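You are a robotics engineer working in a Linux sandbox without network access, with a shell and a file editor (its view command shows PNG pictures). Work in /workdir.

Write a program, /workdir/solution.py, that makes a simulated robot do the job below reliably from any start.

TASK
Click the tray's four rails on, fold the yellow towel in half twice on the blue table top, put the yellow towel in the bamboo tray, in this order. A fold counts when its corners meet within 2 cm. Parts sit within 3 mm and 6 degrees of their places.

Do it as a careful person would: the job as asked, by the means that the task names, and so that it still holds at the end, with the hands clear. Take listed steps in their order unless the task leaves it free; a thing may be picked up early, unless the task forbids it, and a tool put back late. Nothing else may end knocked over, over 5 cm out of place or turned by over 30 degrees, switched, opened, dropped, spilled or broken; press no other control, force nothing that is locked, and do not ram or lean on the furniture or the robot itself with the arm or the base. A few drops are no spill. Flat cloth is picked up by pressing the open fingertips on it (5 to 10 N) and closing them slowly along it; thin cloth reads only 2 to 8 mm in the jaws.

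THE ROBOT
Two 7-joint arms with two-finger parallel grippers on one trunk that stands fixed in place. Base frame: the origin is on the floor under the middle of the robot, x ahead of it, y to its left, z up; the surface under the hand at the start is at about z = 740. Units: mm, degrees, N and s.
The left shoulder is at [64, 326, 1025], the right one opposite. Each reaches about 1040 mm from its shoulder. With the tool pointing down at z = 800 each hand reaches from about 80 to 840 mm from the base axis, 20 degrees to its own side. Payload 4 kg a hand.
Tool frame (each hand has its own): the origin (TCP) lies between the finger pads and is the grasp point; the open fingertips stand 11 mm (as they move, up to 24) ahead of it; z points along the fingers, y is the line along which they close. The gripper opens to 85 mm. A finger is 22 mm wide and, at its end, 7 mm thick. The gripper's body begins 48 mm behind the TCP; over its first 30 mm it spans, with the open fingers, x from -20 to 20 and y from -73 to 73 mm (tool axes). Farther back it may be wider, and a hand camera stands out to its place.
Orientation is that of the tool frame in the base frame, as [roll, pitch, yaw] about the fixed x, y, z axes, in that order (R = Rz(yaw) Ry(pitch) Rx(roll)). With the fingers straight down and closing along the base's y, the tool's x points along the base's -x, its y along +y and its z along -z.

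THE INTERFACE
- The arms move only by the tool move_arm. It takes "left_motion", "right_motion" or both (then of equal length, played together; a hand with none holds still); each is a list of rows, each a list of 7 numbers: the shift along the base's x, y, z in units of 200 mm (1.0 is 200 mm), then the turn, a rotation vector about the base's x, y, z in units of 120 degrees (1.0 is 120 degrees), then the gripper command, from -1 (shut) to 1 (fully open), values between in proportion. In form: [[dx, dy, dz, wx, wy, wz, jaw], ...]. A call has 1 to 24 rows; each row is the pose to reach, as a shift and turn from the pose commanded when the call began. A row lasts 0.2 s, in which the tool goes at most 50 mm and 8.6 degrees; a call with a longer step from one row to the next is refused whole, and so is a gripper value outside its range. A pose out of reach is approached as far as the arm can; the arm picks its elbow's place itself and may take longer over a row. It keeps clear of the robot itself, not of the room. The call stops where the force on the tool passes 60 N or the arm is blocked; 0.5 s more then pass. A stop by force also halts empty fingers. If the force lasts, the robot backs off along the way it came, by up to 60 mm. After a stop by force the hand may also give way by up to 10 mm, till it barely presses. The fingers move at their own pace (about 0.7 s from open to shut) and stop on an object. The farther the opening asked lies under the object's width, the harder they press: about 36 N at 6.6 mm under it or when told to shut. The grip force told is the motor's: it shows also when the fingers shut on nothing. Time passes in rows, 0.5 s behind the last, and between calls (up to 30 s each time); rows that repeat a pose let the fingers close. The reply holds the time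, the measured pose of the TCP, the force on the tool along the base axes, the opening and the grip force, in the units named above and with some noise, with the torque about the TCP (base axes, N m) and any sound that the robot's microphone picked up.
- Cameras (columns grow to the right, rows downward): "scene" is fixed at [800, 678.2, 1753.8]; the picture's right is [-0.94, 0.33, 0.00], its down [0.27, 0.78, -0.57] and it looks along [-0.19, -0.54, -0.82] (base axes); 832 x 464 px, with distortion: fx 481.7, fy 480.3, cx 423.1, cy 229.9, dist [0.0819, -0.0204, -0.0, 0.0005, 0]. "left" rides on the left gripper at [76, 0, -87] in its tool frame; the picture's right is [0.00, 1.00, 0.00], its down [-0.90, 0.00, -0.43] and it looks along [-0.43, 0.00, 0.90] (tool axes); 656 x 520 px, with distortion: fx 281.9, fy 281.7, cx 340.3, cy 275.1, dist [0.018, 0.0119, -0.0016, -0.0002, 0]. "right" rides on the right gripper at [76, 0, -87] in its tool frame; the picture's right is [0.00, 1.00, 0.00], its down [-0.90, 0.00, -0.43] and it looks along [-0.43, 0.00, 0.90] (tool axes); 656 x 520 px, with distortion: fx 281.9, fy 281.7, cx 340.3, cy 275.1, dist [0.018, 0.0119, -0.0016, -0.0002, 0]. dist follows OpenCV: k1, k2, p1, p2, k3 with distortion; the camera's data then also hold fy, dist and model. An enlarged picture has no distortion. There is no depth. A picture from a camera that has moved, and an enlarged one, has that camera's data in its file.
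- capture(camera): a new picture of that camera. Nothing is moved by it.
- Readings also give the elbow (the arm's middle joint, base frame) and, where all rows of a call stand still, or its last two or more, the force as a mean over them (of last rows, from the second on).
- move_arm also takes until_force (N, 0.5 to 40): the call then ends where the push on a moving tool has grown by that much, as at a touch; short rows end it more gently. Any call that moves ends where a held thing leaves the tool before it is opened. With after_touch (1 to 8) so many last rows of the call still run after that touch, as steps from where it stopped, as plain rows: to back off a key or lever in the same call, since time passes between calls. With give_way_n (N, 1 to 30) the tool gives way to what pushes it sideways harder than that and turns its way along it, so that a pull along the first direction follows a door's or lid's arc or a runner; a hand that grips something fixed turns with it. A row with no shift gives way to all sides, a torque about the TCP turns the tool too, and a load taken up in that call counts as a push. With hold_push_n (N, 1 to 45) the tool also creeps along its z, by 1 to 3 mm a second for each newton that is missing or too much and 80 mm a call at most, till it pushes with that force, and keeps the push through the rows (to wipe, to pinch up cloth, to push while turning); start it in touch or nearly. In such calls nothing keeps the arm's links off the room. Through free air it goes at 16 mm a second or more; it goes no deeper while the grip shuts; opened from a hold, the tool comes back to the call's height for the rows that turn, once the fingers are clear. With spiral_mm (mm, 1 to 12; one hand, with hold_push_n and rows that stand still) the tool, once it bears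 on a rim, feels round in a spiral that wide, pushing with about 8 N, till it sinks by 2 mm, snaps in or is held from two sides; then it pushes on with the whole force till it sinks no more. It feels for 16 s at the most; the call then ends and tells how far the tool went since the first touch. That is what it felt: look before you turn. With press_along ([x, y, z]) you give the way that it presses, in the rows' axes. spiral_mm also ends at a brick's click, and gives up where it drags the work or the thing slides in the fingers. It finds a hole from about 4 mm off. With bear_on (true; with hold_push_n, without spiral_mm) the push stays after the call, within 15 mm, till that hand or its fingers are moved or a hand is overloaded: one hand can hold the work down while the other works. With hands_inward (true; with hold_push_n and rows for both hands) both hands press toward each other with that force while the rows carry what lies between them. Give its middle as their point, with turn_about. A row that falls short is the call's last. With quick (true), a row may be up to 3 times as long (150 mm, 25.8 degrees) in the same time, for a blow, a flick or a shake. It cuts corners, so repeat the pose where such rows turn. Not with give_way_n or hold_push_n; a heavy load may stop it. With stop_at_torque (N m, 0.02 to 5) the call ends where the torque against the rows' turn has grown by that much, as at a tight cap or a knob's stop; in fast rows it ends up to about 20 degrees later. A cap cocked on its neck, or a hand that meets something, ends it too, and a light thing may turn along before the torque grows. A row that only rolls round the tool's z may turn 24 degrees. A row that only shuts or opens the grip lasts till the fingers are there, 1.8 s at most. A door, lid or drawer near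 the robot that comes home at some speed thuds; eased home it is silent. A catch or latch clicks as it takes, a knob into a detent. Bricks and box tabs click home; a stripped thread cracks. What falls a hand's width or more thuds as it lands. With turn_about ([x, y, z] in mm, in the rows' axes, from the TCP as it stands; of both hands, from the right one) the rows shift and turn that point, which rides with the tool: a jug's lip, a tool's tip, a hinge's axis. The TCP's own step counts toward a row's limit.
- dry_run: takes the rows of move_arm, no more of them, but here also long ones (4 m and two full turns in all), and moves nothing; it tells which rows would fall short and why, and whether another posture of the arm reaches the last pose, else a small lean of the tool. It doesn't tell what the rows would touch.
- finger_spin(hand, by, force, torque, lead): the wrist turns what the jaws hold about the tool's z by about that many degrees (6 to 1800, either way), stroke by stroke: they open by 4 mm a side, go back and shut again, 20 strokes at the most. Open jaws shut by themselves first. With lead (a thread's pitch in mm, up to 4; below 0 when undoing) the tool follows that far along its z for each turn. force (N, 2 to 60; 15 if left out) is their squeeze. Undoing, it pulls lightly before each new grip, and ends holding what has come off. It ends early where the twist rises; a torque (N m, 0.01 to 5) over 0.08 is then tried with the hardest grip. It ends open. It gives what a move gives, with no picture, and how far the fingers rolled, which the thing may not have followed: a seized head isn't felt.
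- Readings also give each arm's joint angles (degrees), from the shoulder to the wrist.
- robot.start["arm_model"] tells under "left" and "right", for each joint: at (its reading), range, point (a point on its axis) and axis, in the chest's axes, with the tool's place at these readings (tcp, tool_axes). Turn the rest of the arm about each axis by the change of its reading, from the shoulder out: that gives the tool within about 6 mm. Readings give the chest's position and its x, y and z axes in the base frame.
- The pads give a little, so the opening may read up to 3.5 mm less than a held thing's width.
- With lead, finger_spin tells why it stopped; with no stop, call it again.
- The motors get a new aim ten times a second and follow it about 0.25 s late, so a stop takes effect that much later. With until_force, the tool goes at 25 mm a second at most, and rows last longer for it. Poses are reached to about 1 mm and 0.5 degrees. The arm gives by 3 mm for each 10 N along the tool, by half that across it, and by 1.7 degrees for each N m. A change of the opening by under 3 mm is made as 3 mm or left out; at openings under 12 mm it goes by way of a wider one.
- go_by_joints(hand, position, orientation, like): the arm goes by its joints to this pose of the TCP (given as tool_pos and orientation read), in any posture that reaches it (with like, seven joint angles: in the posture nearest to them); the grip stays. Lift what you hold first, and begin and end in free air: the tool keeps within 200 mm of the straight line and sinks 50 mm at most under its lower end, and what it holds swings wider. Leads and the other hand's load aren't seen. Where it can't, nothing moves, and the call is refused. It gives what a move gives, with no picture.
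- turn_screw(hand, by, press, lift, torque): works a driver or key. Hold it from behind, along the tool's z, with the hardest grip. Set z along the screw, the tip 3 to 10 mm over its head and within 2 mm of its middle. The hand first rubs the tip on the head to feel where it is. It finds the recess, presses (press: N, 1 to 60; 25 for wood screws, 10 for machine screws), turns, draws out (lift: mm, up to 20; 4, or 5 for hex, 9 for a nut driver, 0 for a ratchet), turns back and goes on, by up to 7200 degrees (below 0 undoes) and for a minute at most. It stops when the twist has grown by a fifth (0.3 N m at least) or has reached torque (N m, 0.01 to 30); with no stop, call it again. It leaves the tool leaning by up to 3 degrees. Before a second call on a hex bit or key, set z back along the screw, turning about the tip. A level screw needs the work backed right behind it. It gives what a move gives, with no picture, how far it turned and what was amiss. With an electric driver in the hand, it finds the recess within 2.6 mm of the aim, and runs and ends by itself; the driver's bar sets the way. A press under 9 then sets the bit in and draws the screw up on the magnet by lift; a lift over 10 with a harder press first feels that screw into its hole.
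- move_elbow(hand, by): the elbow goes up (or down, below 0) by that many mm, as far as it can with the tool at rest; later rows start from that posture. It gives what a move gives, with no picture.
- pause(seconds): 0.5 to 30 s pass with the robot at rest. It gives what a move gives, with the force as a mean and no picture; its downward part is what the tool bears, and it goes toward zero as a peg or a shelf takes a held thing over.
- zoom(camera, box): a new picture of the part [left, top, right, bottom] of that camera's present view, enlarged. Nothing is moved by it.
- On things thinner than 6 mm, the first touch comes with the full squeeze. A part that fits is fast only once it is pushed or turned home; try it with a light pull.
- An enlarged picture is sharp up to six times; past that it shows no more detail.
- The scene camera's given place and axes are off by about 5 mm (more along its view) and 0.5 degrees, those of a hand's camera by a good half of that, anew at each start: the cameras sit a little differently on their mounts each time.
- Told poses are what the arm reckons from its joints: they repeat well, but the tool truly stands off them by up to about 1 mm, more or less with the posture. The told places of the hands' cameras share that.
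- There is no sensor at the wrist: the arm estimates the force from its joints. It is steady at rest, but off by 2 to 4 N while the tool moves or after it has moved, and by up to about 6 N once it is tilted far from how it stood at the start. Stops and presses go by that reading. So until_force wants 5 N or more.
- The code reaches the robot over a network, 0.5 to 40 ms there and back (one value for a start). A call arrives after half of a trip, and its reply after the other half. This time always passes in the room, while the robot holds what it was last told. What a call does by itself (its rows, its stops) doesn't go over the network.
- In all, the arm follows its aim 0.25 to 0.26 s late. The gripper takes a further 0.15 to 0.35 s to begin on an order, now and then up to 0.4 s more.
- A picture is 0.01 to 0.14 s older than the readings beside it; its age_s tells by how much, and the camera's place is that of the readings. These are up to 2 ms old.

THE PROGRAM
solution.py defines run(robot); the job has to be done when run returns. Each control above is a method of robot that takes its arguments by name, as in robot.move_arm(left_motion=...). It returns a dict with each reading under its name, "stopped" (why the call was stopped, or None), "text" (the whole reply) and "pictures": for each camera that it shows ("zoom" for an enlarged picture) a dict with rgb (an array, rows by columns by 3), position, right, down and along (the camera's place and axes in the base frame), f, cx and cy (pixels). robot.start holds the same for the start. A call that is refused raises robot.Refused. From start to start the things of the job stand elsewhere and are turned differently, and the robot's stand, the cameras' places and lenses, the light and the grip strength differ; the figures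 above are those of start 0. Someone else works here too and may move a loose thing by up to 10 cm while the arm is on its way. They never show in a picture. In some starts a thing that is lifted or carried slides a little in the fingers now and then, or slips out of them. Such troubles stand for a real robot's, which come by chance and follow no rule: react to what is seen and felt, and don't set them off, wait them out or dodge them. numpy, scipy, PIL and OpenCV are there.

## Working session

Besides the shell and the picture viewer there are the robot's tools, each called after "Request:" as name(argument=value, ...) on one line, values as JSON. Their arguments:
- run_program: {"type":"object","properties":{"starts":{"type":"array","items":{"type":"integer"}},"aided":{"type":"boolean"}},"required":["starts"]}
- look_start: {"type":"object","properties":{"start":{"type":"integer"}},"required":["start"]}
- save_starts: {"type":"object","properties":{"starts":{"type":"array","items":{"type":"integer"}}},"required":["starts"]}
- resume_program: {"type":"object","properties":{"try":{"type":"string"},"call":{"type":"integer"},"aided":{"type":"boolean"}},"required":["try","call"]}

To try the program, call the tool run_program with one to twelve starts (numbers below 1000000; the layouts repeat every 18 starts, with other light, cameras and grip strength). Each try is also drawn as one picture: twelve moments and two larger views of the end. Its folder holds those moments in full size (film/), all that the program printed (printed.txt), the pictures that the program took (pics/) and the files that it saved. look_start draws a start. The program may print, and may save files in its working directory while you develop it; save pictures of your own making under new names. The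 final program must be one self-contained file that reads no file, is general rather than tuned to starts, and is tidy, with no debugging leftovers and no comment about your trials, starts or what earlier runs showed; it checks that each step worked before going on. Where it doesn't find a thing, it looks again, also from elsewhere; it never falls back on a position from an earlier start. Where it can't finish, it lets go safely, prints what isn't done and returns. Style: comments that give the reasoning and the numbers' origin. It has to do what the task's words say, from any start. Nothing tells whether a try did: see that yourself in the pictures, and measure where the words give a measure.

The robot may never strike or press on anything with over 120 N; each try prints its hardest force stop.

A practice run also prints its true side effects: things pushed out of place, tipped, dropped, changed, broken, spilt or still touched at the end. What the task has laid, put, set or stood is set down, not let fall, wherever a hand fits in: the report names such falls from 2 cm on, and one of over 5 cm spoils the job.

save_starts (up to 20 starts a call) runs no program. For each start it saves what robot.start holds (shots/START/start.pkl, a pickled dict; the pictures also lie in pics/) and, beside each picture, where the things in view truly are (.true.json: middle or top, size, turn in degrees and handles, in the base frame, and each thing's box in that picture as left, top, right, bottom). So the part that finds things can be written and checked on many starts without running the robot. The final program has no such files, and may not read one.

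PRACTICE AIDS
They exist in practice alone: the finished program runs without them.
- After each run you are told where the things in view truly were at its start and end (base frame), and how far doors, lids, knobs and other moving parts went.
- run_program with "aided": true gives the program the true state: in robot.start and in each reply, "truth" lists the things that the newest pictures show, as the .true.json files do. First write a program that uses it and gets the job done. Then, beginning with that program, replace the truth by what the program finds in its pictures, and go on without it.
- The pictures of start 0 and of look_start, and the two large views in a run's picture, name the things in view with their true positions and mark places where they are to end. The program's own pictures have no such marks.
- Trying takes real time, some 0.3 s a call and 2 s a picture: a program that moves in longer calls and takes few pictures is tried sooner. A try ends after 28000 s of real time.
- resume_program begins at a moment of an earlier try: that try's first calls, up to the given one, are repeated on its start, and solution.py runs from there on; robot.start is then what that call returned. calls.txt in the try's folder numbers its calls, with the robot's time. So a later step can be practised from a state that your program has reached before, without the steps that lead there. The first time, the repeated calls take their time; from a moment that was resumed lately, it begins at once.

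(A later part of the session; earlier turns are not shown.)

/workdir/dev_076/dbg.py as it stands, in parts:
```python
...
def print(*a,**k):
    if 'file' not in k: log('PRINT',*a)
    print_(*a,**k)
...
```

```bash
cd /workdir/dev; cat main.py towelwork.py towel.py
```

```text
# ---------------------------------------------------------------- the job

ONCE = np.array([317.0, 224.0, 316.0, 224.0])       # the sides of the outline of a true first fold
TWICE = np.array([158.0, 234.0, 166.0, 226.0])      # and of a true second fold


def misfit(shape, sides, weights=1.0):
    """By about how much the corners of a fold miss each other, as far as its outline tells."""
    return max((np.abs(shape.lengths - sides) * weights).max(), shape.faults.max())


def fold_towel(bench):
    """Look how the towel lies, do the step that follows from that, and look again."""
    folds, smoothed = 0, 0
    for _ in range(12):
        try:
            if not folds:
                if tray_box(bench.tray)[:, 1].max() > -225:     # the open towel needs the middle of the top
                    locate_tray(bench)
                    drag_tray(bench, np.array([min(bench.tray[0], 600), -345, bench.tray[2] - wrap(bench.tray[2], 180)]))
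                first_fold(bench, *spread(bench))
                folds, smoothed = 1, 0
            cloth = see_towel(bench, 360)
            shape = cloth.shape(0)
            dbg_fold(bench, cloth, folds, smoothed)
            # A layer that falls short lengthens the outline by only half as much.
            missed = misfit(shape, ONCE, [1, 2, 1, 2])
            if folds == 2 and misfit(cloth.shape(SLANT), TWICE) < 30:
                return
            if missed > 45:
                folds = 0
            elif smoothed < 1 + (missed > 14):
                smoothed += 1
                smooth(bench, cloth, shape)
            else:
                folds, smoothed = 2, 0
                second_fold(bench, shape)
        except Mishap as mishap:
            print("Trying again, because", mishap)
            let_go(bench)
    raise Stuck("its corners would not meet")


def put_in_tray(bench):
    """The tray is first drawn to where both hands reach across it."""
    place = (max(bench.table[0] - 184, 450), -290)
    for _ in range(4):
        try:
            locate_tray(bench)
            drag_tray(bench, np.array([*place, bench.tray[2] + wrap(90 - bench.tray[2], 180)]))
            stow(bench, see_towel(bench, 300).shape(80))
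        except Mishap as mishap:
            print("Trying again, because", mishap)
            let_go(bench)
        cloth = see_towel(bench, 300)
        dbg_stowed(bench, cloth)
        gaps = tray_gap(bench, cloth.outline)
        if gaps.max() < 5:
            return
        if gaps.min() < 1:      # a pinch would meet the rails
            raise Stuck("the towel hangs over a rail")
    raise Stuck("the towel could not be carried")


def run(robot):
    bench = Bench(robot)
    steps = [("click the four rails on", click_rails_on), ("fold the towel twice", fold_towel),
             ("put the towel in the tray", put_in_tray)]
    try:
        survey(bench)
        while steps:
            steps[0][1](bench)
            del steps[0]
        print("The rails are on, and the folded towel lies in the tray.")
    except (Mishap, Stuck) as trouble:
        print(f"Stopped, because {trouble}. Not done:", "; ".join(name for name, _ in steps))
        with suppress(Mishap):
            empty_hands(bench)
        let_go(bench)


# ---------------------------------------------------------------- handling cloth

def tray_gap(bench, xy):
    """How far xy lies from the tray's outline."""
    local = (np.asarray(xy) - bench.tray[:2]) @ np.array([way(bench.tray[2]), across(way(bench.tray[2]))]).T
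    return np.linalg.norm(np.maximum(np.abs(local) - TRAY_HALF, 0), axis=-1)


def near_x(bench):
    """How near to the robot cloth may lie."""
    return max(bench.table[0] - TABLE_HALF[0] + 25, 390.0)


def free_y(bench, width, wanted):
    """The y nearest to wanted at which cloth of that width lies clear of the tray and of the top's left edge."""
    return min(max(wanted, tray_box(bench.tray)[:, 1].max() + width / 2 + 30),
               bench.table[1] + TABLE_HALF[1] - width / 2 - 40)


def see_towel(bench, distance=420.0):
    """The whole towel in one picture of the right hand's camera, which is the calibrated one."""
    xy = bench.table - [50, 0] if bench.towel is None else bench.towel
    for shift in (None, (-60, 120), (-60, -200), (80, 0), (-120, 260)):
        if shift:
            xy, distance = bench.table + shift, 540.0
        for _ in range(3):
            view = bench.look_at("right", xy, distance)
            update_tray(bench, view)
            try:
                cloth = Cloth(bench, view)
            except Mishap:
                break
            bench.towel = cloth.middle
            if cloth.whole and dist(cloth.middle, xy) < 100:
                return cloth
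            xy, distance = cloth.middle, min(distance + 70 * (not cloth.whole), 560.0)
    raise Stuck("the towel was not found")


def hover(bench, poses, height=110.0):
    """Bring the hands named over these poses, with the other one out of the way."""
    bench.go_empty(30, **{h: changed(poses[h], shift=height * UP) if h in poses else aside(h) for h in HANDS})


def carry(bench, stations, step=18.0):
    """Take the held cloth through these poses of the hands, and make sure that it is still held."""
    bench.move(**{h: [s[h] for s in stations] for h in stations[0]}, step=step)
    if min(bench.width(h) for h in stations[0]) < 0.7:
        raise Mishap("the cloth slipped from the fingers")


def let_go(bench):
    """Lay down what still hangs from the hands, open them and draw them back. One that is blocked by
    the other gets a second turn."""
    for hand in 2 * HANDS:
        try:
            laden = {h: q for h, q in bench.q.items() if q[6] < 5 and bench.width(h) > 0.7 and q[2] > CARRY_Z}
            if laden:       # on a slant, so that the cloth trails out
                x, _, z = min(laden.values(), key=lambda q: q[2])[:3]
                shift = (z - 825) * np.array([0.6 * np.sign(near_x(bench) + 160 - x), 0, -1])
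                bench.move(**{h: reaching(h, tip_of(q) + shift, q[3], q[4:6], 0) for h, q in laden.items()}, step=20)
        except Mishap:
            pass
        try:
            if bench.q[hand][6] < 30:
                bench.grip(hand, 50)
            q = bench.q[hand]
            if q[2] < CARRY_Z:
                bench.move(**{hand: reaching(hand, tip_of(q) + [0, 15 * SIDE[hand], CARRY_Z + 40 - q[2]], q[3], q[4:6], q[6])})
        except Mishap:
            pass


# ---------------------------------------------------------------- spreading the towel

CORNERS = np.array([(1, -1), (1, 1), (-1, 1), (-1, -1)])      # by the signs of x and y


def plan_stroke(bench, tracks):
    """For one or two tracks on the top: the poses of the shut hands that can follow them, or None."""
    if len(tracks) == 2:        # the left hand rather takes what lies left, or farther out
        tracks = sorted(tracks, key=lambda t: -np.mean(t, axis=0) @ way(55))
        choices = [dict(zip(HANDS, order)) for order in (tracks, tracks[::-1])]
    else:
        choices = [{h: tracks[0]} for h in sorted(HANDS, key=lambda h: dist(SHOULDER[h][:2], np.mean(tracks[0], axis=0)))]
    for choice in choices:
        line = choice["left"][0] - choice["right"][0] if len(choice) == 2 else np.array([0.0, 200.0])
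        # The hands need more room the farther one reaches across, and the forearms must not cross.
        reach = max(-SIDE[h] * track[0][1] for h, track in choice.items())
        if np.linalg.norm(line) < 125 + 30 * ramp(reach, 20, 140) or line[1] < 50 - abs(line[0]) / 2:
            continue
        plan = {}
        for h, track in choice.items():
            # Side by side the hands need 150 mm; for less they lean apart. A hand on the other's side
            # of the table leans so that its wrist stays out from under the other arm.
            lean = max(0.0, 165 - np.linalg.norm(line)) / 3 * unit(line) + [0, 16 * ramp(-SIDE[h] * track[0][1], 0, 200)]
            heading = heading_near(h, track[0], angle(line) - 90, 180)
            plan[h] = [reaching(h, at(xy, TABLE_Z + 10), heading, -SIDE[h] * lean, 0) for xy in track]
        over = {h: changed(plan[h][0], shift=(0, 0, 110)) if h in plan else aside(h) for h in HANDS}
        if bench.can_do([over] + [{**over, **{h: plan[h][i] for h in plan}} for i in range(len(tracks[0]))]):
            return plan
    return None


def slide(bench, cloth, tracks, force=7):
    """Press shut fingertips on the cloth and slide them along these tracks, if they can be reached. A pinch
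    near a corner would curl it for good; a fingertip just slips once the cloth is taut. A hand whose
    track stays in one place holds the cloth down there, with three times the force."""
    plan = plan_stroke(bench, tracks)
    if not plan:
        return False
    hover(bench, {h: plan[h][0] for h in plan})
    if cloth.has_moved(bench.look(max(plan))):
        raise Mishap("the towel has been moved")
    bench.move(**{h: plan[h][0] for h in plan})
    bench.move(**{h: bench.q[h] for h in plan}, rest=6, hold_push_n=force, press_along=DOWN)
    moving = [h for h in plan if dist(plan[h][0], plan[h][-1]) > 1]
    for hand in plan.keys() - moving:
        bench.move(**{hand: bench.q[hand]}, rest=3, hold_push_n=3 * force, press_along=DOWN, bear_on=True)
    bench.move(**{h: [changed(q, shift=(bench.q[h][2] - plan[h][0][2]) * UP) for q in plan[h][1:]] for h in moving},
               step=min(12, max(dist(plan[h][0], plan[h][-1]) for h in moving) / 5), hold_push_n=force, press_along=DOWN)
    dbg_mark(bench, "slid", 0)
    bench.move(**{h: changed(plan[h][-1], shift=80 * UP) for h in plan})
    bench.part()
    bench.move(**{h: changed(bench.q[h], opening=85) for h in plan})
    return True


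def handle(bench, cloth, corner):
    """Where to press on the cloth to draw out that corner (signs of x and y), and how surely it is one."""
    out = (cloth.outline - cloth.middle) * corner
    merit = out.sum(1) / 280 + cloth.pointed
    merit[(out.min(1) < 0) | (tray_gap(bench, cloth.outline) < 40) | (bench.inside(cloth.outline) < 10)] = -1
    k = merit.argmax()
    return cloth.outline[k] + 16 * unit(cloth.inner(k) - cloth.outline[k]), max(cloth.pointed[k], 0.3) * (merit[k] > 0)


def draw_out(bench, cloth, size, drawn):
    """Slide the two corners that gain most by it to where the flat towel has them. drawn counts, for each
    corner, how much it has been drawn lately: one that did not follow must not be tried for ever."""
    half = size / 2
    centre = np.array([near_x(bench) + half[0], free_y(bench, size[1], 30)])
    starts, sure = map(np.array, zip(*(handle(bench, cloth, corner) for corner in CORNERS)))
    goals = centre + CORNERS * (half - 12)
    strokes = []
    for picks in ([0, 1], [1, 2], [2, 3], [3, 0], [0, 2], [1, 3], [0], [1], [2], [3]):
        if sure[picks].min() == 0:
            continue
        # Cloth can't be pushed. So the hands part first, and then go on only along the line between them.
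        shift = np.zeros(2)
        for k in picks:
            shift = np.where((starts[k] - goals[k] - shift) * CORNERS[k] > 0, starts[k] - goals[k], shift)
        ends = goals[picks] + shift * (CORNERS[picks].sum(0) != 0)
        gain = sure[picks] ** 2 / (1 + drawn[picks]) @ np.minimum(np.linalg.norm(ends - starts[picks], axis=1) + 5, 120)
        # A pull along a diagonal shears the weave.
        gain *= 0.6 if picks in ([0, 2], [1, 3]) else 1
        strokes.append((gain, picks, [[starts[k], goals[k] + shift, end] for k, end in zip(picks, ends)]))
    for _, picks, tracks in sorted(strokes, key=lambda stroke: -stroke[0]):
        before = drawn.copy()
        drawn /= 2
        drawn[picks] += 3       # a stroke that ends in a mishap stays counted so, and is not the next one again
        if slide(bench, cloth, tracks):
            drawn[picks] -= 2
            bench.towel = (centre + cloth.middle) / 2
            return
        drawn[:] = before
    raise Mishap("no corner of the towel can be reached")


def free_corner(bench, cloth, shape):
    """A corner that pokes out from under a flap locks it. Hold that corner down and draw the rest of
    the cloth off it. Tells whether there was one."""
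    for k in np.argsort(-shape.faults):
        a, b = shape.side(k)
        inward = across(unit(b - a))
        out = (a - cloth.outline) @ inward
        tip = cloth.outline[out > out.max() - 3].mean(0) + 5 * inward
        away = unit(unit(b - a) * np.sign(((a + b) / 2 - tip) @ (b - a)) + 0.58 * inward)
        if out.max() > 12 and tray_gap(bench, tip) > 15 and bench.inside(tip) > 10:
            return slide(bench, cloth, [[tip, tip], [tip + 200 * away, tip + 260 * away]])
    return False


def unroll(bench, cloth, shape, k):
    """Slide that side of the cloth inward: a flap folded under it clings to the table and rolls out."""
    a, b = shape.side(k)
    inward, along = unit(shape.side_middle(k + 2) - shape.side_middle(k)), unit(b - a)
    # The flaps that are left at this stage are up to 50 mm deep, and take twice that to roll out.
    for spots in ((-110, 110), (0,)):
        if slide(bench, cloth, [[(a + b) / 2 + s * along + depth * inward for depth in (70, 190)] for s in spots]):
            return


def hem_of(shape):
    """The ends of the short side by which the towel is taken, for the left hand and for the right."""
    return shape.side(1 if shape.size[0] < shape.size[1] else 2)


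def spread(bench):
    """Work the towel until it lies open and within reach, and return the hem to take it by. Ripples do no
    harm, for it is hung up next; flaps do."""
    drawn, unrolled, before, freed, allowed = np.zeros(4), np.zeros(4), 0.0, False, 9.0
    for _ in range(40):
        try:
            cloth = see_towel(bench)
            shape = cloth.shape(0)
            size = TOWEL if shape.size[0] > 380 else TOWEL[::-1]
            short = np.tile(size[::-1], 2) - shape.lengths
            tucked = shape.faults.max() > allowed or short.max() > 15
            placed = all(in_reach(h, pose(at(corner + 28 * unit(cloth.middle - corner), 820), 0))
                         and bench.inside(corner) > 12 for h, corner in zip(HANDS, hem_of(shape)))
            if not tucked and shape.skew < 25 and placed:
                return hem_of(shape)
            if tucked and 0.8 < cloth.area < before + 0.08:       # drawing the corners out gains no more
                freed = not freed and free_corner(bench, cloth, shape)
                if not freed:
                    k = np.argmax(shape.faults + np.maximum(np.roll(short, 1), np.roll(short, -1)) / 2 - 15 * unrolled)
                    unrolled[k] += 1
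                    allowed += 3 * (cloth.area > 0.97 and short.max() < 15)     # a small dog-ear may have to stay
                    drawn[:], before = 0, 0.0
                    unroll(bench, cloth, shape, k)
            else:
                before = cloth.area
                draw_out(bench, cloth, size, drawn)
        except Mishap as mishap:
            print("Trying again, because", mishap)
            let_go(bench)
    raise Stuck("the towel would not lie flat")


# ---------------------------------------------------------------- seeing the towel

TOWEL = np.array([450.0, 313.0])    # length and width, measured flat
CELL = 2.0


class Shape(namedtuple("Shape", "corners faults")):
    """A quadrilateral. Side k runs from corner k to the next; its fault is how far the outline strays from it."""

    def side(self, k):
        return self.corners[k % 4], self.corners[(k + 1) % 4]

    def side_middle(self, k):
        return np.mean(self.side(k), axis=0)

    @property
    def size(self):
        """From side 2 to side 0, and from side 3 to side 1."""
        return np.array([dist(self.side_middle(k), self.side_middle(k + 2)) for k in (0, 1)])

    @property
    def lengths(self):
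        return np.array([dist(*self.side(k)) for k in range(4)])

    @property
    def skew(self):
        """The difference of the diagonals."""
        return abs(dist(*self.corners[::2]) - dist(*self.corners[1::2]))


def tray_box(tray):
    return np.array([at(tray[:2] + u * way(tray[2]) * TRAY_HALF[0] + v * across(way(tray[2])) * TRAY_HALF[1], z)
                     for u in (-1, 1) for v in (-1, 1) for z in (TABLE_Z, RAIL_TOP)])


def fourfold(image):
    """Edge directions as complex numbers that are alike for edges at right angles."""
    g = ndimage.gaussian_filter(image, 0.8, order=(1, 0)) + 1j * ndimage.gaussian_filter(image, 0.8, order=(0, 1))
    return g ** 4 / (np.abs(g) ** 2 + 1e-9)


class Cloth:
    """The towel from above, on a map of the top whose rows run along x and whose columns run along y."""

    def __init__(self, bench, view, z=TABLE_Z + 2):
        level = grid(bench.table, 0, TABLE_HALF + 60, z, CELL)
        self.view, self.xy = view, level[..., :2]
        red, self.yellow, seen = view.sample(level, view.red), view.sample(level, view.yellow), view.shows(level)
        dyed = view.sample(level, view.dyed) > 0.5
        # On the blue, all that is reddish is towel. Before wood or the floor only its dye tells it.
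        on_blue = seen & (bench.inside(level) > 5) & (view.sample(level, view.region(tray_box(bench.tray))) == 0)
        mask = ndimage.binary_closing(ndimage.binary_opening(dyed, disc(1)), disc(5)) | (on_blue & (red > 0.2))
        labels, count = ndimage.label(ndimage.binary_opening(mask, disc(1)))
        self.mask = ndimage.binary_fill_holes(labels == 1 + np.bincount(labels[dyed], minlength=count + 2)[1:].argmax())
        self.area = self.mask.sum() * CELL ** 2 / TOWEL.prod()      # as a share of the flat towel's
        if self.area < 0.05:
            raise Mishap("the towel is not in the picture")
        self.middle = self.xy[self.mask].mean(0)
        self.whole = seen[ndimage.binary_dilation(self.mask, disc(2))].all()
        self.weave = fourfold(self.yellow) * ndimage.binary_erosion(self.mask, disc(2))
        contour = max(cv2.findContours(self.mask.astype(np.uint8), cv2.RETR_EXTERNAL, cv2.CHAIN_APPROX_NONE)[0], key=len)
        cells = tuple(contour[:, 0, ::-1].T)
        self.outline = self.xy[cells]
        # The share of a disc round a point of the outline that is cloth: a quarter at a corner, half on a hem.
        share = cv2.filter2D(self.mask.astype(np.float32), -1, disc(20) / disc(20).sum())[cells]
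        share += np.linspace(0, 1e-4, len(share))       # no ties
        self.pointed = ramp(-share, -0.40, -0.27) * (share == ndimage.minimum_filter1d(share, 41, mode="wrap"))

    def inner(self, k):
        """A point well on the cloth behind point k of the outline."""
        return self.xy[self.mask & (np.linalg.norm(self.xy - self.outline[k], axis=2) < 42)].mean(0)

    def has_moved(self, view):
        """Whether that picture shows blue top well within the outline, or dye well outside it."""
        level = np.dstack([self.xy, np.full(self.mask.shape, TABLE_Z + 2)])
        depth = CELL * (ndimage.distance_transform_edt(self.mask) - ndimage.distance_transform_edt(~self.mask))
        blue, dyed = view.sample(level, view.blue) > 0.9, view.sample(level, view.dyed) > 0.9
        # What stands up from the top seems to lie farther out, the more so the lower the camera is.
        margin = 10 if self.shape(0).faults.max() < 8 and self.area > 0.4 else 70
        return (blue & (depth > margin / 3 + 3)).sum() + (dyed & (depth < -margin)).sum() > 150

    def shape(self, toward):
        """The four straight sides that the outline keeps to most. Side 0 faces along the plaid, about
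        toward that heading; the others follow to the left. Cloth shears, so each side may be askew."""
        heading = toward + wrap(np.degrees(np.angle(self.weave.sum())) / 4 - toward, 90)
        lines = []
        for k in range(4):
            normals = way(heading + 90 * k + np.arange(-12.0, 12.1))
            out = self.outline @ normals
            levels = out.max(0) - np.arange(0.0, 36.0)[:, None]
            votes = (np.abs(out[:, None] - levels) < 2.5).sum(0)
            i, j = np.unravel_index(votes.argmax(), votes.shape)
            on = self.outline[np.abs(out[:, j] - levels[i, j]) < 4]
            normal = np.linalg.eigh(np.cov(on.T) + 100 * np.eye(2) - 100 * np.outer(normals[:, j], normals[:, j]))[1][:, 0]
            normal *= np.sign(normal @ normals[:, j])
            lines.append([*normal, on.mean(0) @ normal + CELL / 2])
        lines = np.array(lines)
        corners = np.array([np.linalg.solve(lines[[k - 1, k], :2], lines[[k - 1, k], 2]) for k in range(4)])
        gaps = [np.linalg.norm(np.linspace(a, b, 60)[:, None] - self.outline, axis=2).min(1).max()
                for a, b in zip(corners, np.roll(corners, -1, 0))]
        return Shape(corners, np.maximum(gaps, (self.outline @ lines[:, :2].T - lines[:, 2]).max(0)))
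```

```bash
cd /workdir/dev; cat dbg.py hooks.py r1.py b.sh an4.py an7.py; sed -n 1,140p railwork.py
```

```text
# ---- development only
import time as _time, pickle as _pickle, json as _json, functools as _ft, traceback as _tb
_LOG = open('log.txt', 'w'); _B=[None]; _N=[0]; _TRUTH=[[]]
def log(*a):
    with np.printoptions(precision=1, suppress=True, linewidth=250, floatmode='maxprec'):
        t=_B[0].reply['time_s'] if _B[0] is not None and hasattr(_B[0],'reply') else 0
        print(f'[{_N[0]} {t:.0f}s]',*[_fmt(x) for x in a], file=_LOG, flush=True)
def _fmt(x):
    if isinstance(x,(float,np.floating)): return f'{x:.2f}' if abs(x)<10 else f'{x:.1f}'
    if isinstance(x,(tuple,list)): return '('+' '.join(str(_fmt(y)) for y in x)+')'
    if isinstance(x,np.ndarray) and x.size>24: return f'<{x.shape}>'
    if isinstance(x,(View,Bench)): return ''
    return x
print_=print
def print(*a,**k):
    if 'file' not in k: log('PRINT',*a)
    print_(*a,**k)
def truth(name,r=None):
    return [t for t in (_TRUTH[0] if r is None else r.get('truth', [])) if name in t['name'] and 'centre' in t]
class _Robot:
    def __init__(s,r): s.r=r; s.start=r.start; s.Refused=r.Refused
    def __getattr__(s,n):
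        f=getattr(s.r,n)
        def g(**k):
            _N[0]+=1; r=f(**k)
            if n in('capture','zoom'): _TRUTH[0]=r.get('truth',[])
            elif n!='dry_run':
                st=r.get('stopped')
                print_(_N[0],n,round(r['time_s']),*[np.round(r[h+k]).astype(int).tolist() for h in HANDS for k in('_tool_pos','_joint angles','_elbow')],file=_J,flush=True)
                if n=='go_by_joints' and _N[0]>2: log('  reset',k['hand'])
                if (st and 'as much as was asked' not in st) or r.get('heard'): log('  STOP' if st else '  heard',(st or '').replace('; the commanded pose is now the measured one','')[:200],r.get('heard'))
                if 'out of reach' in r['text']: log('  REACH',[l for l in r['text'].split('\n') if 'out of reach' in l or 'joint angles' in l],_B[0].q)
            return r
        return g
_init=Bench.__init__
def _i(self,robot): _B[0]=self; _init(self,_Robot(robot))
Bench.__init__=_i
def trace(*names,after=None):
    for n in names:
        def mk(n,f):
            def g(*a,**k):
                if after is None: log('>',n,*a[1:])
                r=f(*a,**k)
                if after is not None: log('<',n,r,*after(r,*a))
                return r
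            return g
        globals()[n]=mk(n,globals()[n])
def brief(A,h,tag=''):
    log('  ',tag,h,A.q[h],'w',A.width(h),'F',np.array(A.reply[h+'_ft_force']))
def joints(A): log('    joints',np.round(A.reply['left_joint angles']),np.round(A.reply['right_joint angles']))
def _near(name,p):
    T=truth(name)
    if not T: return None
    t=min(T,key=lambda t:dist(t['centre'][:2],p[:2])); return (np.array(t['centre']),t['yaw'],t['tilt'])
trace('move_rail','hand_over','seat_rail','drag_tray','set_down')
trace('measure_rail',after=lambda r,b,h,g:[h,'true',r and _near('rail',r.middle)])
trace('calibrate_on_tray',after=lambda r,b,h:[b.tray,b.mount[h][:3],10*b.mount[h][3:],'true',_near('bamboo',b.tray),'table',b.table])
trace('rail_in_hand',after=lambda r,v,q,l:['true',(lambda t:t and ((t[0][:2]-q[:2])@way(q[3]),(t[0][:2]-q[:2])@across(way(q[3])),q[2]-t[0][2],t[2]))(_near('rail',q)),'tray',_B[0].tray,_near('bamboo',q)])
trace('check_rails',after=lambda r,b:[b.filled])
_J=open('joints.txt','w')
def zoom(bench,point,mm=120):
    p=bench.robot.capture(camera='scene')['pictures']['scene']
    R=np.array([p['right'],p['down'],p['along']]); c=R@(np.array(point,float)-p['position'])
    u,v=p['cx']+p['f']*c[0]/c[2],p['cy']+p['f']*c[1]/c[2]; r=mm*p['f']/c[2]
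    return bench.robot.zoom(camera='scene',box=[int(u-r),int(v-r*.7),int(u+r),int(v+r*.7)])


def keep(A):
    _pickle.dump({k:v for k,v in vars(A).items() if k not in('robot','reply','overview')},open(f'state{_N[0]}.pkl','wb'))
def boot(robot,state=None,n='',hl=0,hr=0):
    A=Bench(robot)
    if state:
        d=_pickle.load(open(f'/workdir/runs/{state}/state{n}.pkl','rb')); q=d.pop('q'); vars(A).update(d)
        hl,hr=q['left'][3],q['right'][3]
    for h,hd in zip(HANDS,(hl,hr)):
        A.q[h][3]=hd+wrap(A.q[h][3]-hd); A.q[h][6]=A.width(h) if A.width(h)>14 else 0
    return A
def tc(tag=''):
    t=truth('towel')
    if not t: log(tag,'towel unseen'); return None
    t=t[0]; c=np.array(t['own_corners']); D=np.linalg.norm(c[:,None]-c,axis=2).round().astype(int)
    log(tag,str(c.astype(int).tolist()).replace(', ',','),[D[0,1],D[1,2],D[2,3],D[3,0],D[0,2],D[1,3]],t['lies_open'],int(t['top_z']))
    return c
def draw(C,size=330):
    v=C.view; L=grid(C.middle,180,(size*.8,size),742,1.4); im=np.clip(v.sample(L,np.exp(v.log)-12),0,255).astype(np.uint8).copy()
    px=lambda p:tuple(int(x) for x in ((L[0,0,:2]-p)/1.4)[::-1])
    for k in np.flatnonzero(C.pointed): cv2.putText(im,f'{C.pointed[k]:.1f}',px(C.outline[k]),0,.4,(255,255,255),1)
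    for t in truth('towel'):
        for i,c in enumerate(t['own_corners']): cv2.circle(im,px(np.array(c[:2])),3,(255,0,0),1)
    if C.shape(0).faults.max()<30: cv2.polylines(im,[np.array([px(p) for p in C.shape(0).corners])],True,(0,255,255),1)
    cv2.putText(im,f'{C.area:.2f}',(4,34),0,.45,(255,255,255),1)
    cv2.imwrite(f'c{_N[0]:03d}.png',im[...,::-1])
_see=see_towel; _C=[None]
def see_towel(A,*a):
    C=_see(A,*a); draw(C); keep(A); tc(f'see {C.area:.2f}'); _C[0]=C; return C
trace('unroll',after=lambda r,b,c,s,k:['side',k,s.faults,s.lengths])
trace('free_corner',after=lambda r,b,c,s:[s.faults,s.lengths])
def dbg_entry(e): log('   entry',e)
_fmt0=_fmt
def _fmt(x): return '' if isinstance(x,Cloth) else _fmt0(x)
def show(A,tag):
    if 'truth' not in A.robot.start: return log(tag,'w',A.width('left'),A.width('right'))
    A.robot.capture(camera='scene'); t=truth('towel'); c=np.array(t[0]['own_corners']) if t else np.zeros((4,3))
    D=np.linalg.norm(c[:,None]-c,axis=2).round().astype(int)
    log(tag,str((c-[0,0,740]).round().astype(int).tolist()).replace(', ',','),[D[0,1],D[1,2],D[2,3],D[3,0],D[0,2],D[1,3]],'w',A.width('left'),A.width('right'),'tips',str([(tip_of(A.q[h])-[0,0,740]).round().astype(int).tolist() for h in HANDS]).replace(', ',','),'top',t and int(t[0]['top_z']-740)); return c
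def dbg_corners(A,C): log('   corners',list(C.values()))
def dbg_seen(A,g,s): log('   guess',g,'seen',s); show(A,'  under')
def dbg_mark(A,t,pics=1):
    if t!='slid': show(A,'  '+t)
    if t=='entered': A.robot.capture(camera='right')
def dbg_trial(A,p,L): log('TRIAL',p,'crease',L); show(A,'  at C')
def dbg_fold(A,C,folds,smoothed):
    S=C.shape(SLANT if folds==2 else 0)
    log('FOLD2' if folds==2 else 'IRON1' if smoothed else 'FOLD1',S.lengths,S.faults,S.skew,'misfit',misfit(S,TWICE) if folds==2 else misfit(S,ONCE,[1,2,1,2]))
def dbg_stowed(A,C):
    S=C.shape(0); log('STOWED',S.lengths,S.faults,S.corners.mean(0),A.tray,'gap',tray_gap(A,C.outline).max())
_carry=carry
def carry(b,st,step=18.):
    _carry(b,st,step)
    if len(st)>1: show(b,'  carried')
_pe=pinch_edge
def pinch_edge(b,*a,**k):
    r=_pe(b,*a,**k); show(b,'  pinched'); log('   corners',list(r.values())); return r
_sp=spread
_NS=[0]
def spread(A):
    _NS[0]+=1
    if _NS[0]>2 or (_NS[0]>1 and _C[0].area<0.7): raise Stuck('dev: no respread')
    r=_sp(A); S=_C[0].shape(0); log('SPREAD',S.lengths,S.faults,S.skew); return r
_cr=click_rails_on
def click_rails_on(A): _cr(A); log('RAILS DONE',0,{}); keep(A)
_run=run
def run(robot):
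    try: _run(robot)
    except Exception: log('FAILED',_tb.format_exc()[-700:]); raise
def run(robot):
    A=boot(robot,'071_start103',251)
    try:
        for i in range(2):
            C=see_towel(A); S=C.shape(0)
            if i==0: free_corner(A,C,S)
        unroll(A,C,S,3); C=see_towel(A); draw_out(A,C,TOWEL[::-1],np.zeros(4)); C=see_towel(A)
    except Exception as e:
        log('FAILED',_tb.format_exc()[-500:])
#!/bin/sh
cd /workdir/dev; F=""; for f in lib tray rails railwork towel towelwork foldwork main; do [ -f $f.py ] && F="$F $f.py"; done
cat $F dbg.py "$@" > ../solution.py; python3 -m py_compile ../solution.py && rm -rf ../__pycache__; python3 chk.py; date
import re,sys,glob,json,numpy as np
np.set_printoptions(precision=0,suppress=True)
C=lambda l:np.array(json.loads(re.search(r'\[\[.*?\]\]',l).group(0)),float)
fr=lambda a:np.array([[np.cos(np.radians(a)),np.sin(np.radians(a))],[-np.sin(np.radians(a)),np.cos(np.radians(a))]])
S=lambda v:'(%3d %3d)'%tuple(np.round(v))
mx=lambda c:np.linalg.norm(c[:,None]-c,axis=2).max()
for d in sorted(glob.glob(f'/workdir/runs/{sys.argv[1]}_*')):
    L=open(d+'/log.txt').read().split('\n'); out=d.split('_')[-1]+' '; order=None; tr=[]
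    for i,l in enumerate(L):
        if 'RAILS DONE' in l: out+=l.split('DONE')[1][:60]
        if 'SPREAD' in l: tr=[]; out+='\n  '+l[l.index(' '):][:80]
        if 'TRIAL (' in l: tr.append(l.split('TRIAL')[1].replace('crease','')); held=C(L[i+1])[:,2]
        if 'MISHAP' in l or 'PRINT' in l and 'RAILS DONE' in ''.join(L[:i]): out+='\n  ! '+l[-90:]
        if 'reopen' in l and '>' in l: out+='\n  REOPEN'
        if 'FAILED' in l: out+='\n  FAILED '+[x for x in L if x.strip()][-1][-90:]
        try:
            if 'FOLD1' in l:
                c=C(L[i-1]); o=np.argsort(c[:,1]); order=[*sorted(o[:2],key=lambda k:held[k]),*sorted(o[2:],key=lambda k:held[k])]; c=c[order]
                out+='\n  F1'+''.join(tr)+'\n     P1 %s P2 %s'%(S((c[1]-c[0])[:2]),S((c[3]-c[2])[:2]))+l.split('FOLD1')[1]
            if 'IRON1' in l:
                c=C(L[i-1])[order]; out+='\n  ir P1 %s P2 %s'%(S((c[1]-c[0])[:2]),S((c[3]-c[2])[:2]))+l.split('IRON1')[1]+' top '+[x for x in L[:i] if ' see ' in x][-2][-4:]+L[i-1][-4:]
            if ('pinched' in l or 'scooped' in l) and order: out+=' w'+l.split(' w ')[1].split(' tips')[0]
            for tag,a in (('TAUT2',65),('SHIFTED',90),('FOLD2',65),('CYCLE',65),('STOWED',90)):
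                if tag in l:
                    c=C(L[i-1])[order]; r=(c-c[2])[:,:2]@fr(a).T
                    out+='\n  %-6s MAX %2d  P2t %s P1t %s P1b %s '%(tag,round(mx(c)),S(r[3]),S(r[1]),S(r[0]))+l.split(tag)[1].split('[[')[0][:56]
        except Exception as e: out+='\n  ?'+tag
    print(out)
# stow in detail
import re,sys,glob,json,numpy as np
C=lambda l:np.array(json.loads(re.search(r'\[\[.*?\]\]',l).group(0)),float)
fr=lambda a:np.array([[np.cos(np.radians(a)),np.sin(np.radians(a)),0],[-np.sin(np.radians(a)),np.cos(np.radians(a)),0],[0,0,1]])
S=lambda v:'('+' '.join('%3d'%x for x in np.round(v))+')'
for run in sys.argv[1:]:
  for d in sorted(glob.glob(f'/workdir/runs/{run}*')):
    L=open(d+'/log.txt').read().split('\n'); order=None; on=False
    for i,l in enumerate(L):
        if 'TRIAL (' in l: held=C(L[i+1])[:,2]
        if 'FOLD1' in l:
            c=C(L[i-1]); o=np.argsort(c[:,1]); order=[*sorted(o[:2],key=lambda k:held[k]),*sorted(o[2:],key=lambda k:held[k])]
        if 'FOLD2' in l:
            on=True; print(d[-12:]); a=65; l=L[i-1]
        if on and '[[' in l and ('tips' in l or ' see ' in l):
            tag=l.split(']')[1].split('[')[0].strip()
            if tag=='carried': a=90
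            c=C(l)[order]; r=(c-c[2])@fr(a).T
            t=C(l.split('tips')[1]) if 'tips' in l else None
            print('  %-9s P2t %s P1b %s P1t %s'%(tag,S(r[3]),S(r[0]),S(r[1])), '' if t is None else 'P2b-tip '+S((c[2]-t[1])@fr(a).T)+l.split(' w ')[1].split('tips')[0]+l.split('top')[1])


# ---------------------------------------------------------------- handling the tray

BAR_AHEAD = 12.0        # an upright rail's bar is held this far ahead of the TCP: the pads cover it
SEATED_Z = RIM_Z + BAR_HEIGHT[UPRIGHT] + BAR_AHEAD      # the TCP's height on a rail that is home
CARRY_Z = 865.0         # clear of the crumpled towel, which stands 70 high


def rails_shown(view, tray, sides):
    evidence = (2 * rail_coloured(view) - 1) * view.seen
    return {k for k in sides if rail_score(view, evidence, seated_rail(tray, k))[1] > 0.45}


def update_tray(bench, *views):
    """Measure the tray afresh, and search round its old place if someone has moved it.
    Its sides keep their numbers."""
    tray, _ = fit_tray(views, bench.tray, bench.filled)
    if tray is None:
        rough = search_tray(views[0], bench.tray[:2], 160)
        if rough is None:
            return False
        rough[2] = bench.tray[2] + wrap(rough[2] - bench.tray[2], 180)
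        tray, _ = fit_tray(views, rough, bench.filled)
    # The towel, folded once, has the tray's size, but it has no rails.
    if tray is None or (len(bench.filled) == 4 and not rails_shown(views[0], tray, bench.filled)):
        return False
    bench.tray = tray
    return True


def locate_tray(bench):
    """Look for the tray where it was, then over the whole top. Returns the picture that showed it."""
    for shift in (None, (-50, -280), (60, -330), (-60, -60), (-120, -400)):
        if shift:
            rough = search_tray(bench.look_at("right", bench.table + shift, 540), bench.table + shift, 330)
            if rough is None:
                continue
            if bench.tray is not None:
                rough[2] = bench.tray[2] + wrap(rough[2] - bench.tray[2], 180)
            bench.tray = rough
        if bench.tray is not None:
            view = bench.look_at("right", bench.tray[:2], 430)
            if update_tray(bench, view):
                return view
    raise Stuck("the tray was not found")


def calibrate_on_tray(bench, hand):
    """The pins take a rail only within 1.5 mm, and a camera's told place is off by 3. Seen from
    three headings the tray must stay put, which gives the camera's true place."""
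    for attempt in range(4):
        try:
            if attempt or bench.tray is None:
                locate_tray(bench)
            bearing = outward(hand, bench.tray)
            views = [bench.look_at(hand, bench.tray[:2], 300 + 25 * attempt, bearing + SIDE[hand] * turn)
                     for turn in (-120, 0, 120)]
        except Mishap as mishap:
            print("Trying again, because", mishap)
            continue
        tray, mount = fit_tray(views, bench.tray, bench.filled, np.zeros(6))
        if tray is not None:
            bench.tray, bench.mount[hand] = tray, mount
            return bench.go_empty(left=aside("left"))
    raise Stuck("the tray could not be measured")


def drag_tray(bench, goal):
    """Slide the tray to that pose by the middle of one side, and see where it came to stand."""
    for _ in range(3):
        start = bench.tray.copy()
        if dist(start[:2], goal[:2]) < 12 and abs(goal[2] - start[2]) < 5:
            return
        stages = [start + (goal - start) * t for t in np.linspace(0, 1, 7)]
        # The side that stays nearest the shoulder is the surest to be in reach all the way.
        k = min(range(4), key=lambda k: max(dist(slot(t, k)[0], (420, -326)) for t in stages))
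        z = SEATED_Z - 2 if k in bench.filled else FLOOR_Z + TIP + 4
        middle, out, _ = slot(stages[3], k)
        heading = heading_near("right", middle, angle(across(out)), 180) - stages[3][2]
        path = [pose(at(slot(t, k)[0], z), heading + t[2], opening=0) for t in stages]
        bench.move(right=changed(path[0], at(path[0], CARRY_Z), opening=40))
        if not take_hold(bench, "right", changed(path[0], opening=40)):
            locate_tray(bench)
            continue
        try:
            bench.move(right=path[1:], step=12, turn=4)
        finally:
            bench.grip("right", 40)
            bench.lift("right", CARRY_Z)
        locate_tray(bench)
    if dist(bench.tray[:2], goal[:2]) > 25 or abs(goal[2] - bench.tray[2]) > 12:
        raise Mishap("the tray did not follow the hand")


def take_hold(bench, hand, q):
    """Come down on a rail or the tray's rim, feeling for the last stretch, and shut the jaws on it."""
    bench.move(**{hand: changed(q, shift=-30 * axes(q)[:, 2])})
    # The fingertips may meet the tray's floor or the table a little early, but nothing higher.
    if not bench.move(**{hand: q}, step=5, until_force=12) or bench.q[hand][2] < q[2] + 11:
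        bench.grip(hand, 0)
        if holds_bar(bench, hand):
            return True
        bench.grip(hand, q[6])
    bench.lift(hand, CARRY_Z)
    return False


def holds_bar(bench, hand):
    return bench.q[hand][6] < 5 and 10 < bench.width(hand) < 22     # 13 to 15, or 19 over its edges


# ---------------------------------------------------------------- clicking the rails on

def can_reach(hand, xy):
    return in_reach(hand, pose(at(xy, CARRY_Z), 0))


def rail_ends(rail):
    return rail.middle[:2] + np.outer([1, -1], way(rail.heading)) * rail.length / 2


def hand_for(rail):
    """Only the right hand reaches the tray, and it needs the rail upright; the left can turn one over to it."""
    return "right" if rail.roll == UPRIGHT else "left"


def measure_rail(bench, hand, rough):
    """Look at a rail from the side and from above. That tells how it lies and, after a fall, how high."""
    heading = heading_near(hand, rough.middle, rough.heading, 180)
    side = across(way(heading))
    side *= np.sign(side @ ([480, 100 * SIDE[hand]] - rough.middle[:2]))
    views = [bench.look_at(hand, rough.middle[:2] + s * side, 320, heading) for s in (180, 0)][::-1]
    close = find_rails(views[0], bench, rough.middle[:2], 60, 1)
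    if not close:
        return None
    rail = close[0][0]
    round_it = grid(rail.middle, rail.heading, (rail.length / 2 + 15, 32), TABLE_Z, 8.0)[:, [0, -1]]
    alone = ((views[0].sample(round_it, views[0].red) < 0.15) | (bench.inside(round_it) < 12)).mean() > 0.95
    rail = fit_rail([(v, rail_evidence(v, bench)) for v in views], rail, TABLE_Z if alone else TABLE_Z + 70)
```

```bash
cd /workdir; ls shots | head -3; python3 -c "
import pickle,glob,json
d=pickle.load(open(sorted(glob.glob('shots/*/start.pkl'))[0],'rb'))
print(json.dumps(d['arm_model']['right'])[:1500])
"; grep -l "arm_model" dev/*.py; tail -32 runs/077_start190/log.txt | cut -c1-220; python3 dev/an7.py 077_start190 077_start175 077_start182 077_start185 077_start178
```

```text
0
1
10
{"at": [6.23, 35.25, -34.65, 72.28, 19.55, 78.2, 140.21], "range": [[-175.0, 175.0], [-126.0, 126.0], [-175.0, 175.0], [2.0, 145.0], [-175.0, 175.0], [-117.0, 117.0], [-175.0, 175.0]], "point": [[60.0, -330.0, -128.4], [60.6, -335.3, 0.0], [182.0, -328.5, 171.8], [299.2, -310.4, 345.7], [452.4, -174.9, 305.3], [531.9, -108.4, 283.8], [531.9, -108.1, 116.3]], "axis": [[0.0, 0.0, 1.0], [-0.1085, 0.9941, 0.0], [-0.5737, -0.0626, -0.8167], [-0.5508, 0.7674, 0.3281], [-0.752, -0.6269, 0.2037], [-0.6402, 0.7682, 0.0006], [-0.0003, -0.0009, 1.0]], "slides": [false, false, false, false, false, false, false], "tcp": [531.9, -107.9, -25.7], "tool_axes": [[-1.0, -0.0003, -0.0003], [-0.0003, 1.0, 0.0009], [0.0003, 0.0009, -1.0]]}
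[270 382s]   open [[432,-19,3],[428,-22,1],[424,290,1],[432,291,2]] (5 312 8 310 309 313) w 44.1 44.5 tips [[457,272,32],[465,0,32]] top 17
[272 384s]   off [[432,-19,3],[428,-22,1],[424,290,1],[432,291,2]] (5 312 8 310 309 313) w 44.1 44.5 tips [[457,272,112],[463,0,112]] top 17
[275 387s] see 0.51 [[432,-19,743],[428,-22,741],[424,290,741],[432,291,742]] (5 312 8 310 309 313) 0.50 757
[275 387s] FOLD1 [317.8 225.3 321.3 225.5] [3.5 6.  6.  4.7] 4.07 misfit 6.03
[311 430s] see 0.52 [[427,-23,742],[430,-26,742],[421,291,741],[429,294,742]] (4 317 9 317 314 320) 0.51 751
[311 430s] IRON1 [318.1 226.1 322.8 226.8] [2.3 6.3 6.3 4.8] 3.59 misfit 6.80
[318 442s]   pinched [[434,-26,2],[438,-29,2],[423,288,1],[432,291,2]] (5 317 10 317 314 320) w 9.10 85.1 tips [[623,17,2],[399,-401,256]] top 20
[318 442s]    corners ([648.2 -21.4])
[322 451s]    guess [426.2 -27.9] seen [444.1 -28.2]
[323 451s]   under [[441,-26,2],[445,-29,2],[423,287,1],[432,291,2]] (5 317 10 317 314 320) w 7.60 70.3 tips [[613,21,62],[524,-20,32]] top 79
[323 451s]    entry 100.0
[326 454s]   entered [[442,-25,1],[450,-27,3],[423,287,1],[432,291,2]] (8 315 10 316 313 319) w 7.60 85.1 tips [[613,21,62],[512,42,36]] top 79
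[330 459s]   scooped [[433,-26,21],[436,-26,17],[423,285,1],[431,289,2]] (5 312 9 316 312 315) w 7.60 2.30 tips [[613,21,62],[462,2,7]] top 79
[333 465s]   carried [[636,-114,340],[639,-112,339],[694,-135,43],[640,-122,36]] (4 302 56 304 303 303) w 4.20 2.30 tips [[714,64,307],[648,-81,316]] top 348
[340 475s]    corners ([628.6 119.1] [530.4 -73.6])
[344 479s] TRIAL 0.90 crease (163.5 163.5)
[345 479s]   at C [[499,-58,59],[499,-55,56],[530,-75,2],[517,-70,1]] (4 65 14 62 67 60) w 4.20 2.30 tips [[557,126,36],[488,-22,38]] top 59
[348 482s]   open [[519,-68,30],[521,-67,30],[531,-75,2],[518,-70,2]] (2 31 14 28 31 28) w 44.5 23.6 tips [[607,103,8],[504,-30,23]] top 36
[350 484s]   off [[520,-75,6],[526,-75,6],[531,-75,3],[518,-70,1]] (6 6 14 7 11 11) w 44.5 23.6 tips [[606,104,89],[538,-53,73]] top 25
[353 488s] see 0.27 [[520,-75,746],[526,-75,746],[531,-75,743],[518,-70,741]] (6 6 14 7 11 11) 0.27 765
[353 488s] FOLD2 [158.9 234.3 171.2 227.6] [2.8 6.3 6.3 5.4] 0.78 misfit 6.25
[356 492s] > drag_tray [ 450. -290.   90.]
[369 511s] see 0.27 [[520,-75,746],[526,-75,746],[531,-75,743],[518,-70,741]] (6 6 14 7 11 11) 0.27 765
[377 520s]   pinched [[510,-79,2],[533,-82,7],[539,-82,3],[527,-77,1]] (24 7 13 17 29 10) w 7.20 4.60 tips [[533,142,2],[443,-2,4]] top 37
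[377 520s]    corners ([497.4 192.4] [381.3  -1. ])
[379 524s]   carried [[502,-57,118],[506,-40,85],[501,-36,79],[499,-23,69]] (37 9 17 60 44 24) w 6.80 4.20 tips [[509,146,209],[503,-28,207]] top 240
[390 542s]   down [[513,-417,9],[533,-406,15],[535,-406,12],[541,-398,11]] (24 4 10 34 25 12) w 6.50 4.20 tips [[425,-211,20],[418,-380,21]] top 53
[392 543s]   open [[513,-416,9],[533,-405,15],[534,-405,12],[541,-398,11]] (24 3 10 33 24 11) w 46.4 46.0 tips [[401,-210,21],[395,-379,20]] top 34
[394 546s]   off [[513,-416,9],[533,-405,15],[534,-405,12],[541,-398,11]] (24 3 10 33 24 11) w 46.4 46.0 tips [[401,-210,101],[395,-379,102]] top 34
[397 550s] see 0.26 [[513,-416,749],[533,-405,755],[534,-405,752],[541,-398,751]] (24 3 10 33 24 11) 0.26 774
[397 550s] STOWED [227.3 149.  229.9 171.4] [12.2  4.2  3.7 12.2] [ 460.1 -292.9] [ 449.4 -293.9   87.8] gap 0.00
[397 550s] PRINT The rails are on, and the folded towel lies in the tray.
077_start190
  see 0.27  P2t ( -1  14  -2) P1b ( -2   5   3) P1t ( -5  10   3) 
  see 0.27  P2t ( -1  14  -2) P1b ( -2   5   3) P1t ( -5  10   3) 
  pinched   P2t ( -1  13  -2) P1b ( -3   5   4) P1t (-10  28  -1) P2b-tip (-32 -121  -1)7.20 4.60  37
  carried   P2t ( 13   2 -10) P1b ( -4  -5   6) P1t (-21  -1  39) P2b-tip ( -8   2 -128)6.80 4.20  240
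  down      P2t (  8  -6  -1) P1b (  0   2   3) P1t (-11  22  -3) P2b-tip (-26 -117  -9)6.50 4.20  53
  open      P2t (  7  -7  -1) P1b (  0   1   3) P1t (-11  21  -3) P2b-tip (-26 -139  -8)46.4 46.0  34
  off       P2t (  7  -7  -1) P1b (  0   1   3) P1t (-11  21  -3) P2b-tip (-26 -139 -90)46.4 46.0  34
  see 0.26  P2t (  7  -7  -1) P1b (  0   1   3) P1t (-11  21  -3) 
077_start175
  see 0.27  P2t (  1  12  -1) P1b ( 15   0   3) P1t ( 16   0   5) 
  see 0.27  P2t (  1  12  -1) P1b ( 15   0   3) P1t ( 16   0   5) 
  pinched   P2t (  2  12  -1) P1b ( 15  -1   2) P1t ( 15  -2   4) P2b-tip (-36 -94  -3)8.40 6.80  37
  carried   P2t (  7  -5  -8) P1b ( 19 -11 -22) P1t ( 14 -11   0) P2b-tip (-32   7 -106)6.50 5.20  237
  down      P2t ( 15 -25   4) P1b ( 25 -28   3) P1t ( 19  -8   5) P2b-tip (-39 -92 -12)4.00 5.50  49
  open      P2t ( 14 -24   4) P1b ( 24 -26   3) P1t ( 19  -6   6) P2b-tip (-35 -116 -11)45.6 45.6  38
  off       P2t ( 14 -24   4) P1b ( 24 -26   3) P1t ( 19  -6   6) P2b-tip (-36 -114 -92)45.6 45.6  38
  see 0.27  P2t ( 14 -24   4) P1b ( 24 -26   3) P1t ( 19  -6   6) 
077_start182
  see 0.27  P2t (  1  19   1) P1b ( -1   9   5) P1t (  7  10   7) 
  see 0.27  P2t (  1  19   1) P1b ( -1   9   5) P1t (  7  10   7) 
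  pinched   P2t (  1  19   0) P1b (  0   8   3) P1t (  4  11   5) P2b-tip (-30 -115  -3)9.20 7.60  34
  carried   P2t ( 19   6 -12) P1b ( -1  -4   9) P1t ( -6  -3  27) P2b-tip (-16  -4 -127)7.30 5.60  238
  down      P2t ( 14  -6   1) P1b (  2   5   4) P1t ( -3  18   2) P2b-tip (-24 -120 -11)6.70 5.90  51
  open      P2t ( 14  -7   1) P1b (  3   4   4) P1t ( -3  17   2) P2b-tip (-24 -142 -10)45.6 46.5  31
  off       P2t ( 14  -7   1) P1b (  3   4   4) P1t ( -3  16   2) P2b-tip (-23 -140 -91)45.6 46.5  31
  see 0.25  P2t ( 14  -7   1) P1b (  3   4   4) P1t ( -3  16   2) 
077_start185
  see 0.27  P2t (  5  11  -1) P1b (  8  -2   6) P1t ( -1   6   3) 
  see 0.27  P2t (  5  11  -1) P1b (  8  -2   6) P1t ( -1   6   3) 
  pinched   P2t (  5  11  -1) P1b (  7  -3   5) P1t ( -2   5   3) P2b-tip (-23 -105  -2)12.4 5.60  37
  carried   P2t ( 12   5   4) P1b (  5  -8   4) P1t ( -6 -11  18) P2b-tip ( -9   0 -127)8.80 4.90  239
  down      P2t (  9   4  -2) P1b (  6   1   6) P1t ( -5  12   0) P2b-tip (-13 -118 -10)8.80 4.90  52
  open      P2t (  9   4  -2) P1b (  6   1   6) P1t ( -5  12   0) P2b-tip (-12 -140  -9)45.5 46.4  41
  off       P2t (  9   4  -2) P1b (  6   1   6) P1t ( -5  12   0) P2b-tip (-13 -140 -90)45.5 46.4  30
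  see 0.26  P2t (  9   4  -2) P1b (  6   1   6) P1t ( -5  12   0) 
077_start178
  see 0.26  P2t (  3  12  -2) P1b ( -5   4   3) P1t (  1   8   4) 
  see 0.27  P2t (  3  12  -2) P1b ( -5   4   3) P1t (  1   8   4) 
  pinched   P2t (  5  13  -1) P1b ( -5   4   4) P1t ( -2   8   5) P2b-tip (-38 -103  -2)12.5 6.40  34
  carried   P2t (  1  13  11) P1b ( -8  -2   8) P1t (-17   0  28) P2b-tip ( -4   0 -127)8.00 4.80  239
  down      P2t ( -3  13  -2) P1b ( -3   3   3) P1t (-12  20   4) P2b-tip (-13 -118 -10)7.70 4.80  52
  open      P2t ( -3  13  -2) P1b ( -3   2   3) P1t (-11  18   4) P2b-tip ( -9 -143  -8)46.1 46.1  30
  off       P2t ( -3  13  -2) P1b ( -3   2   3) P1t (-10  18   4) P2b-tip (-10 -141 -90)46.1 46.1  30
  see 0.26  P2t ( -3  13  -2) P1b ( -3   2   3) P1t (-10  18   4) 
```

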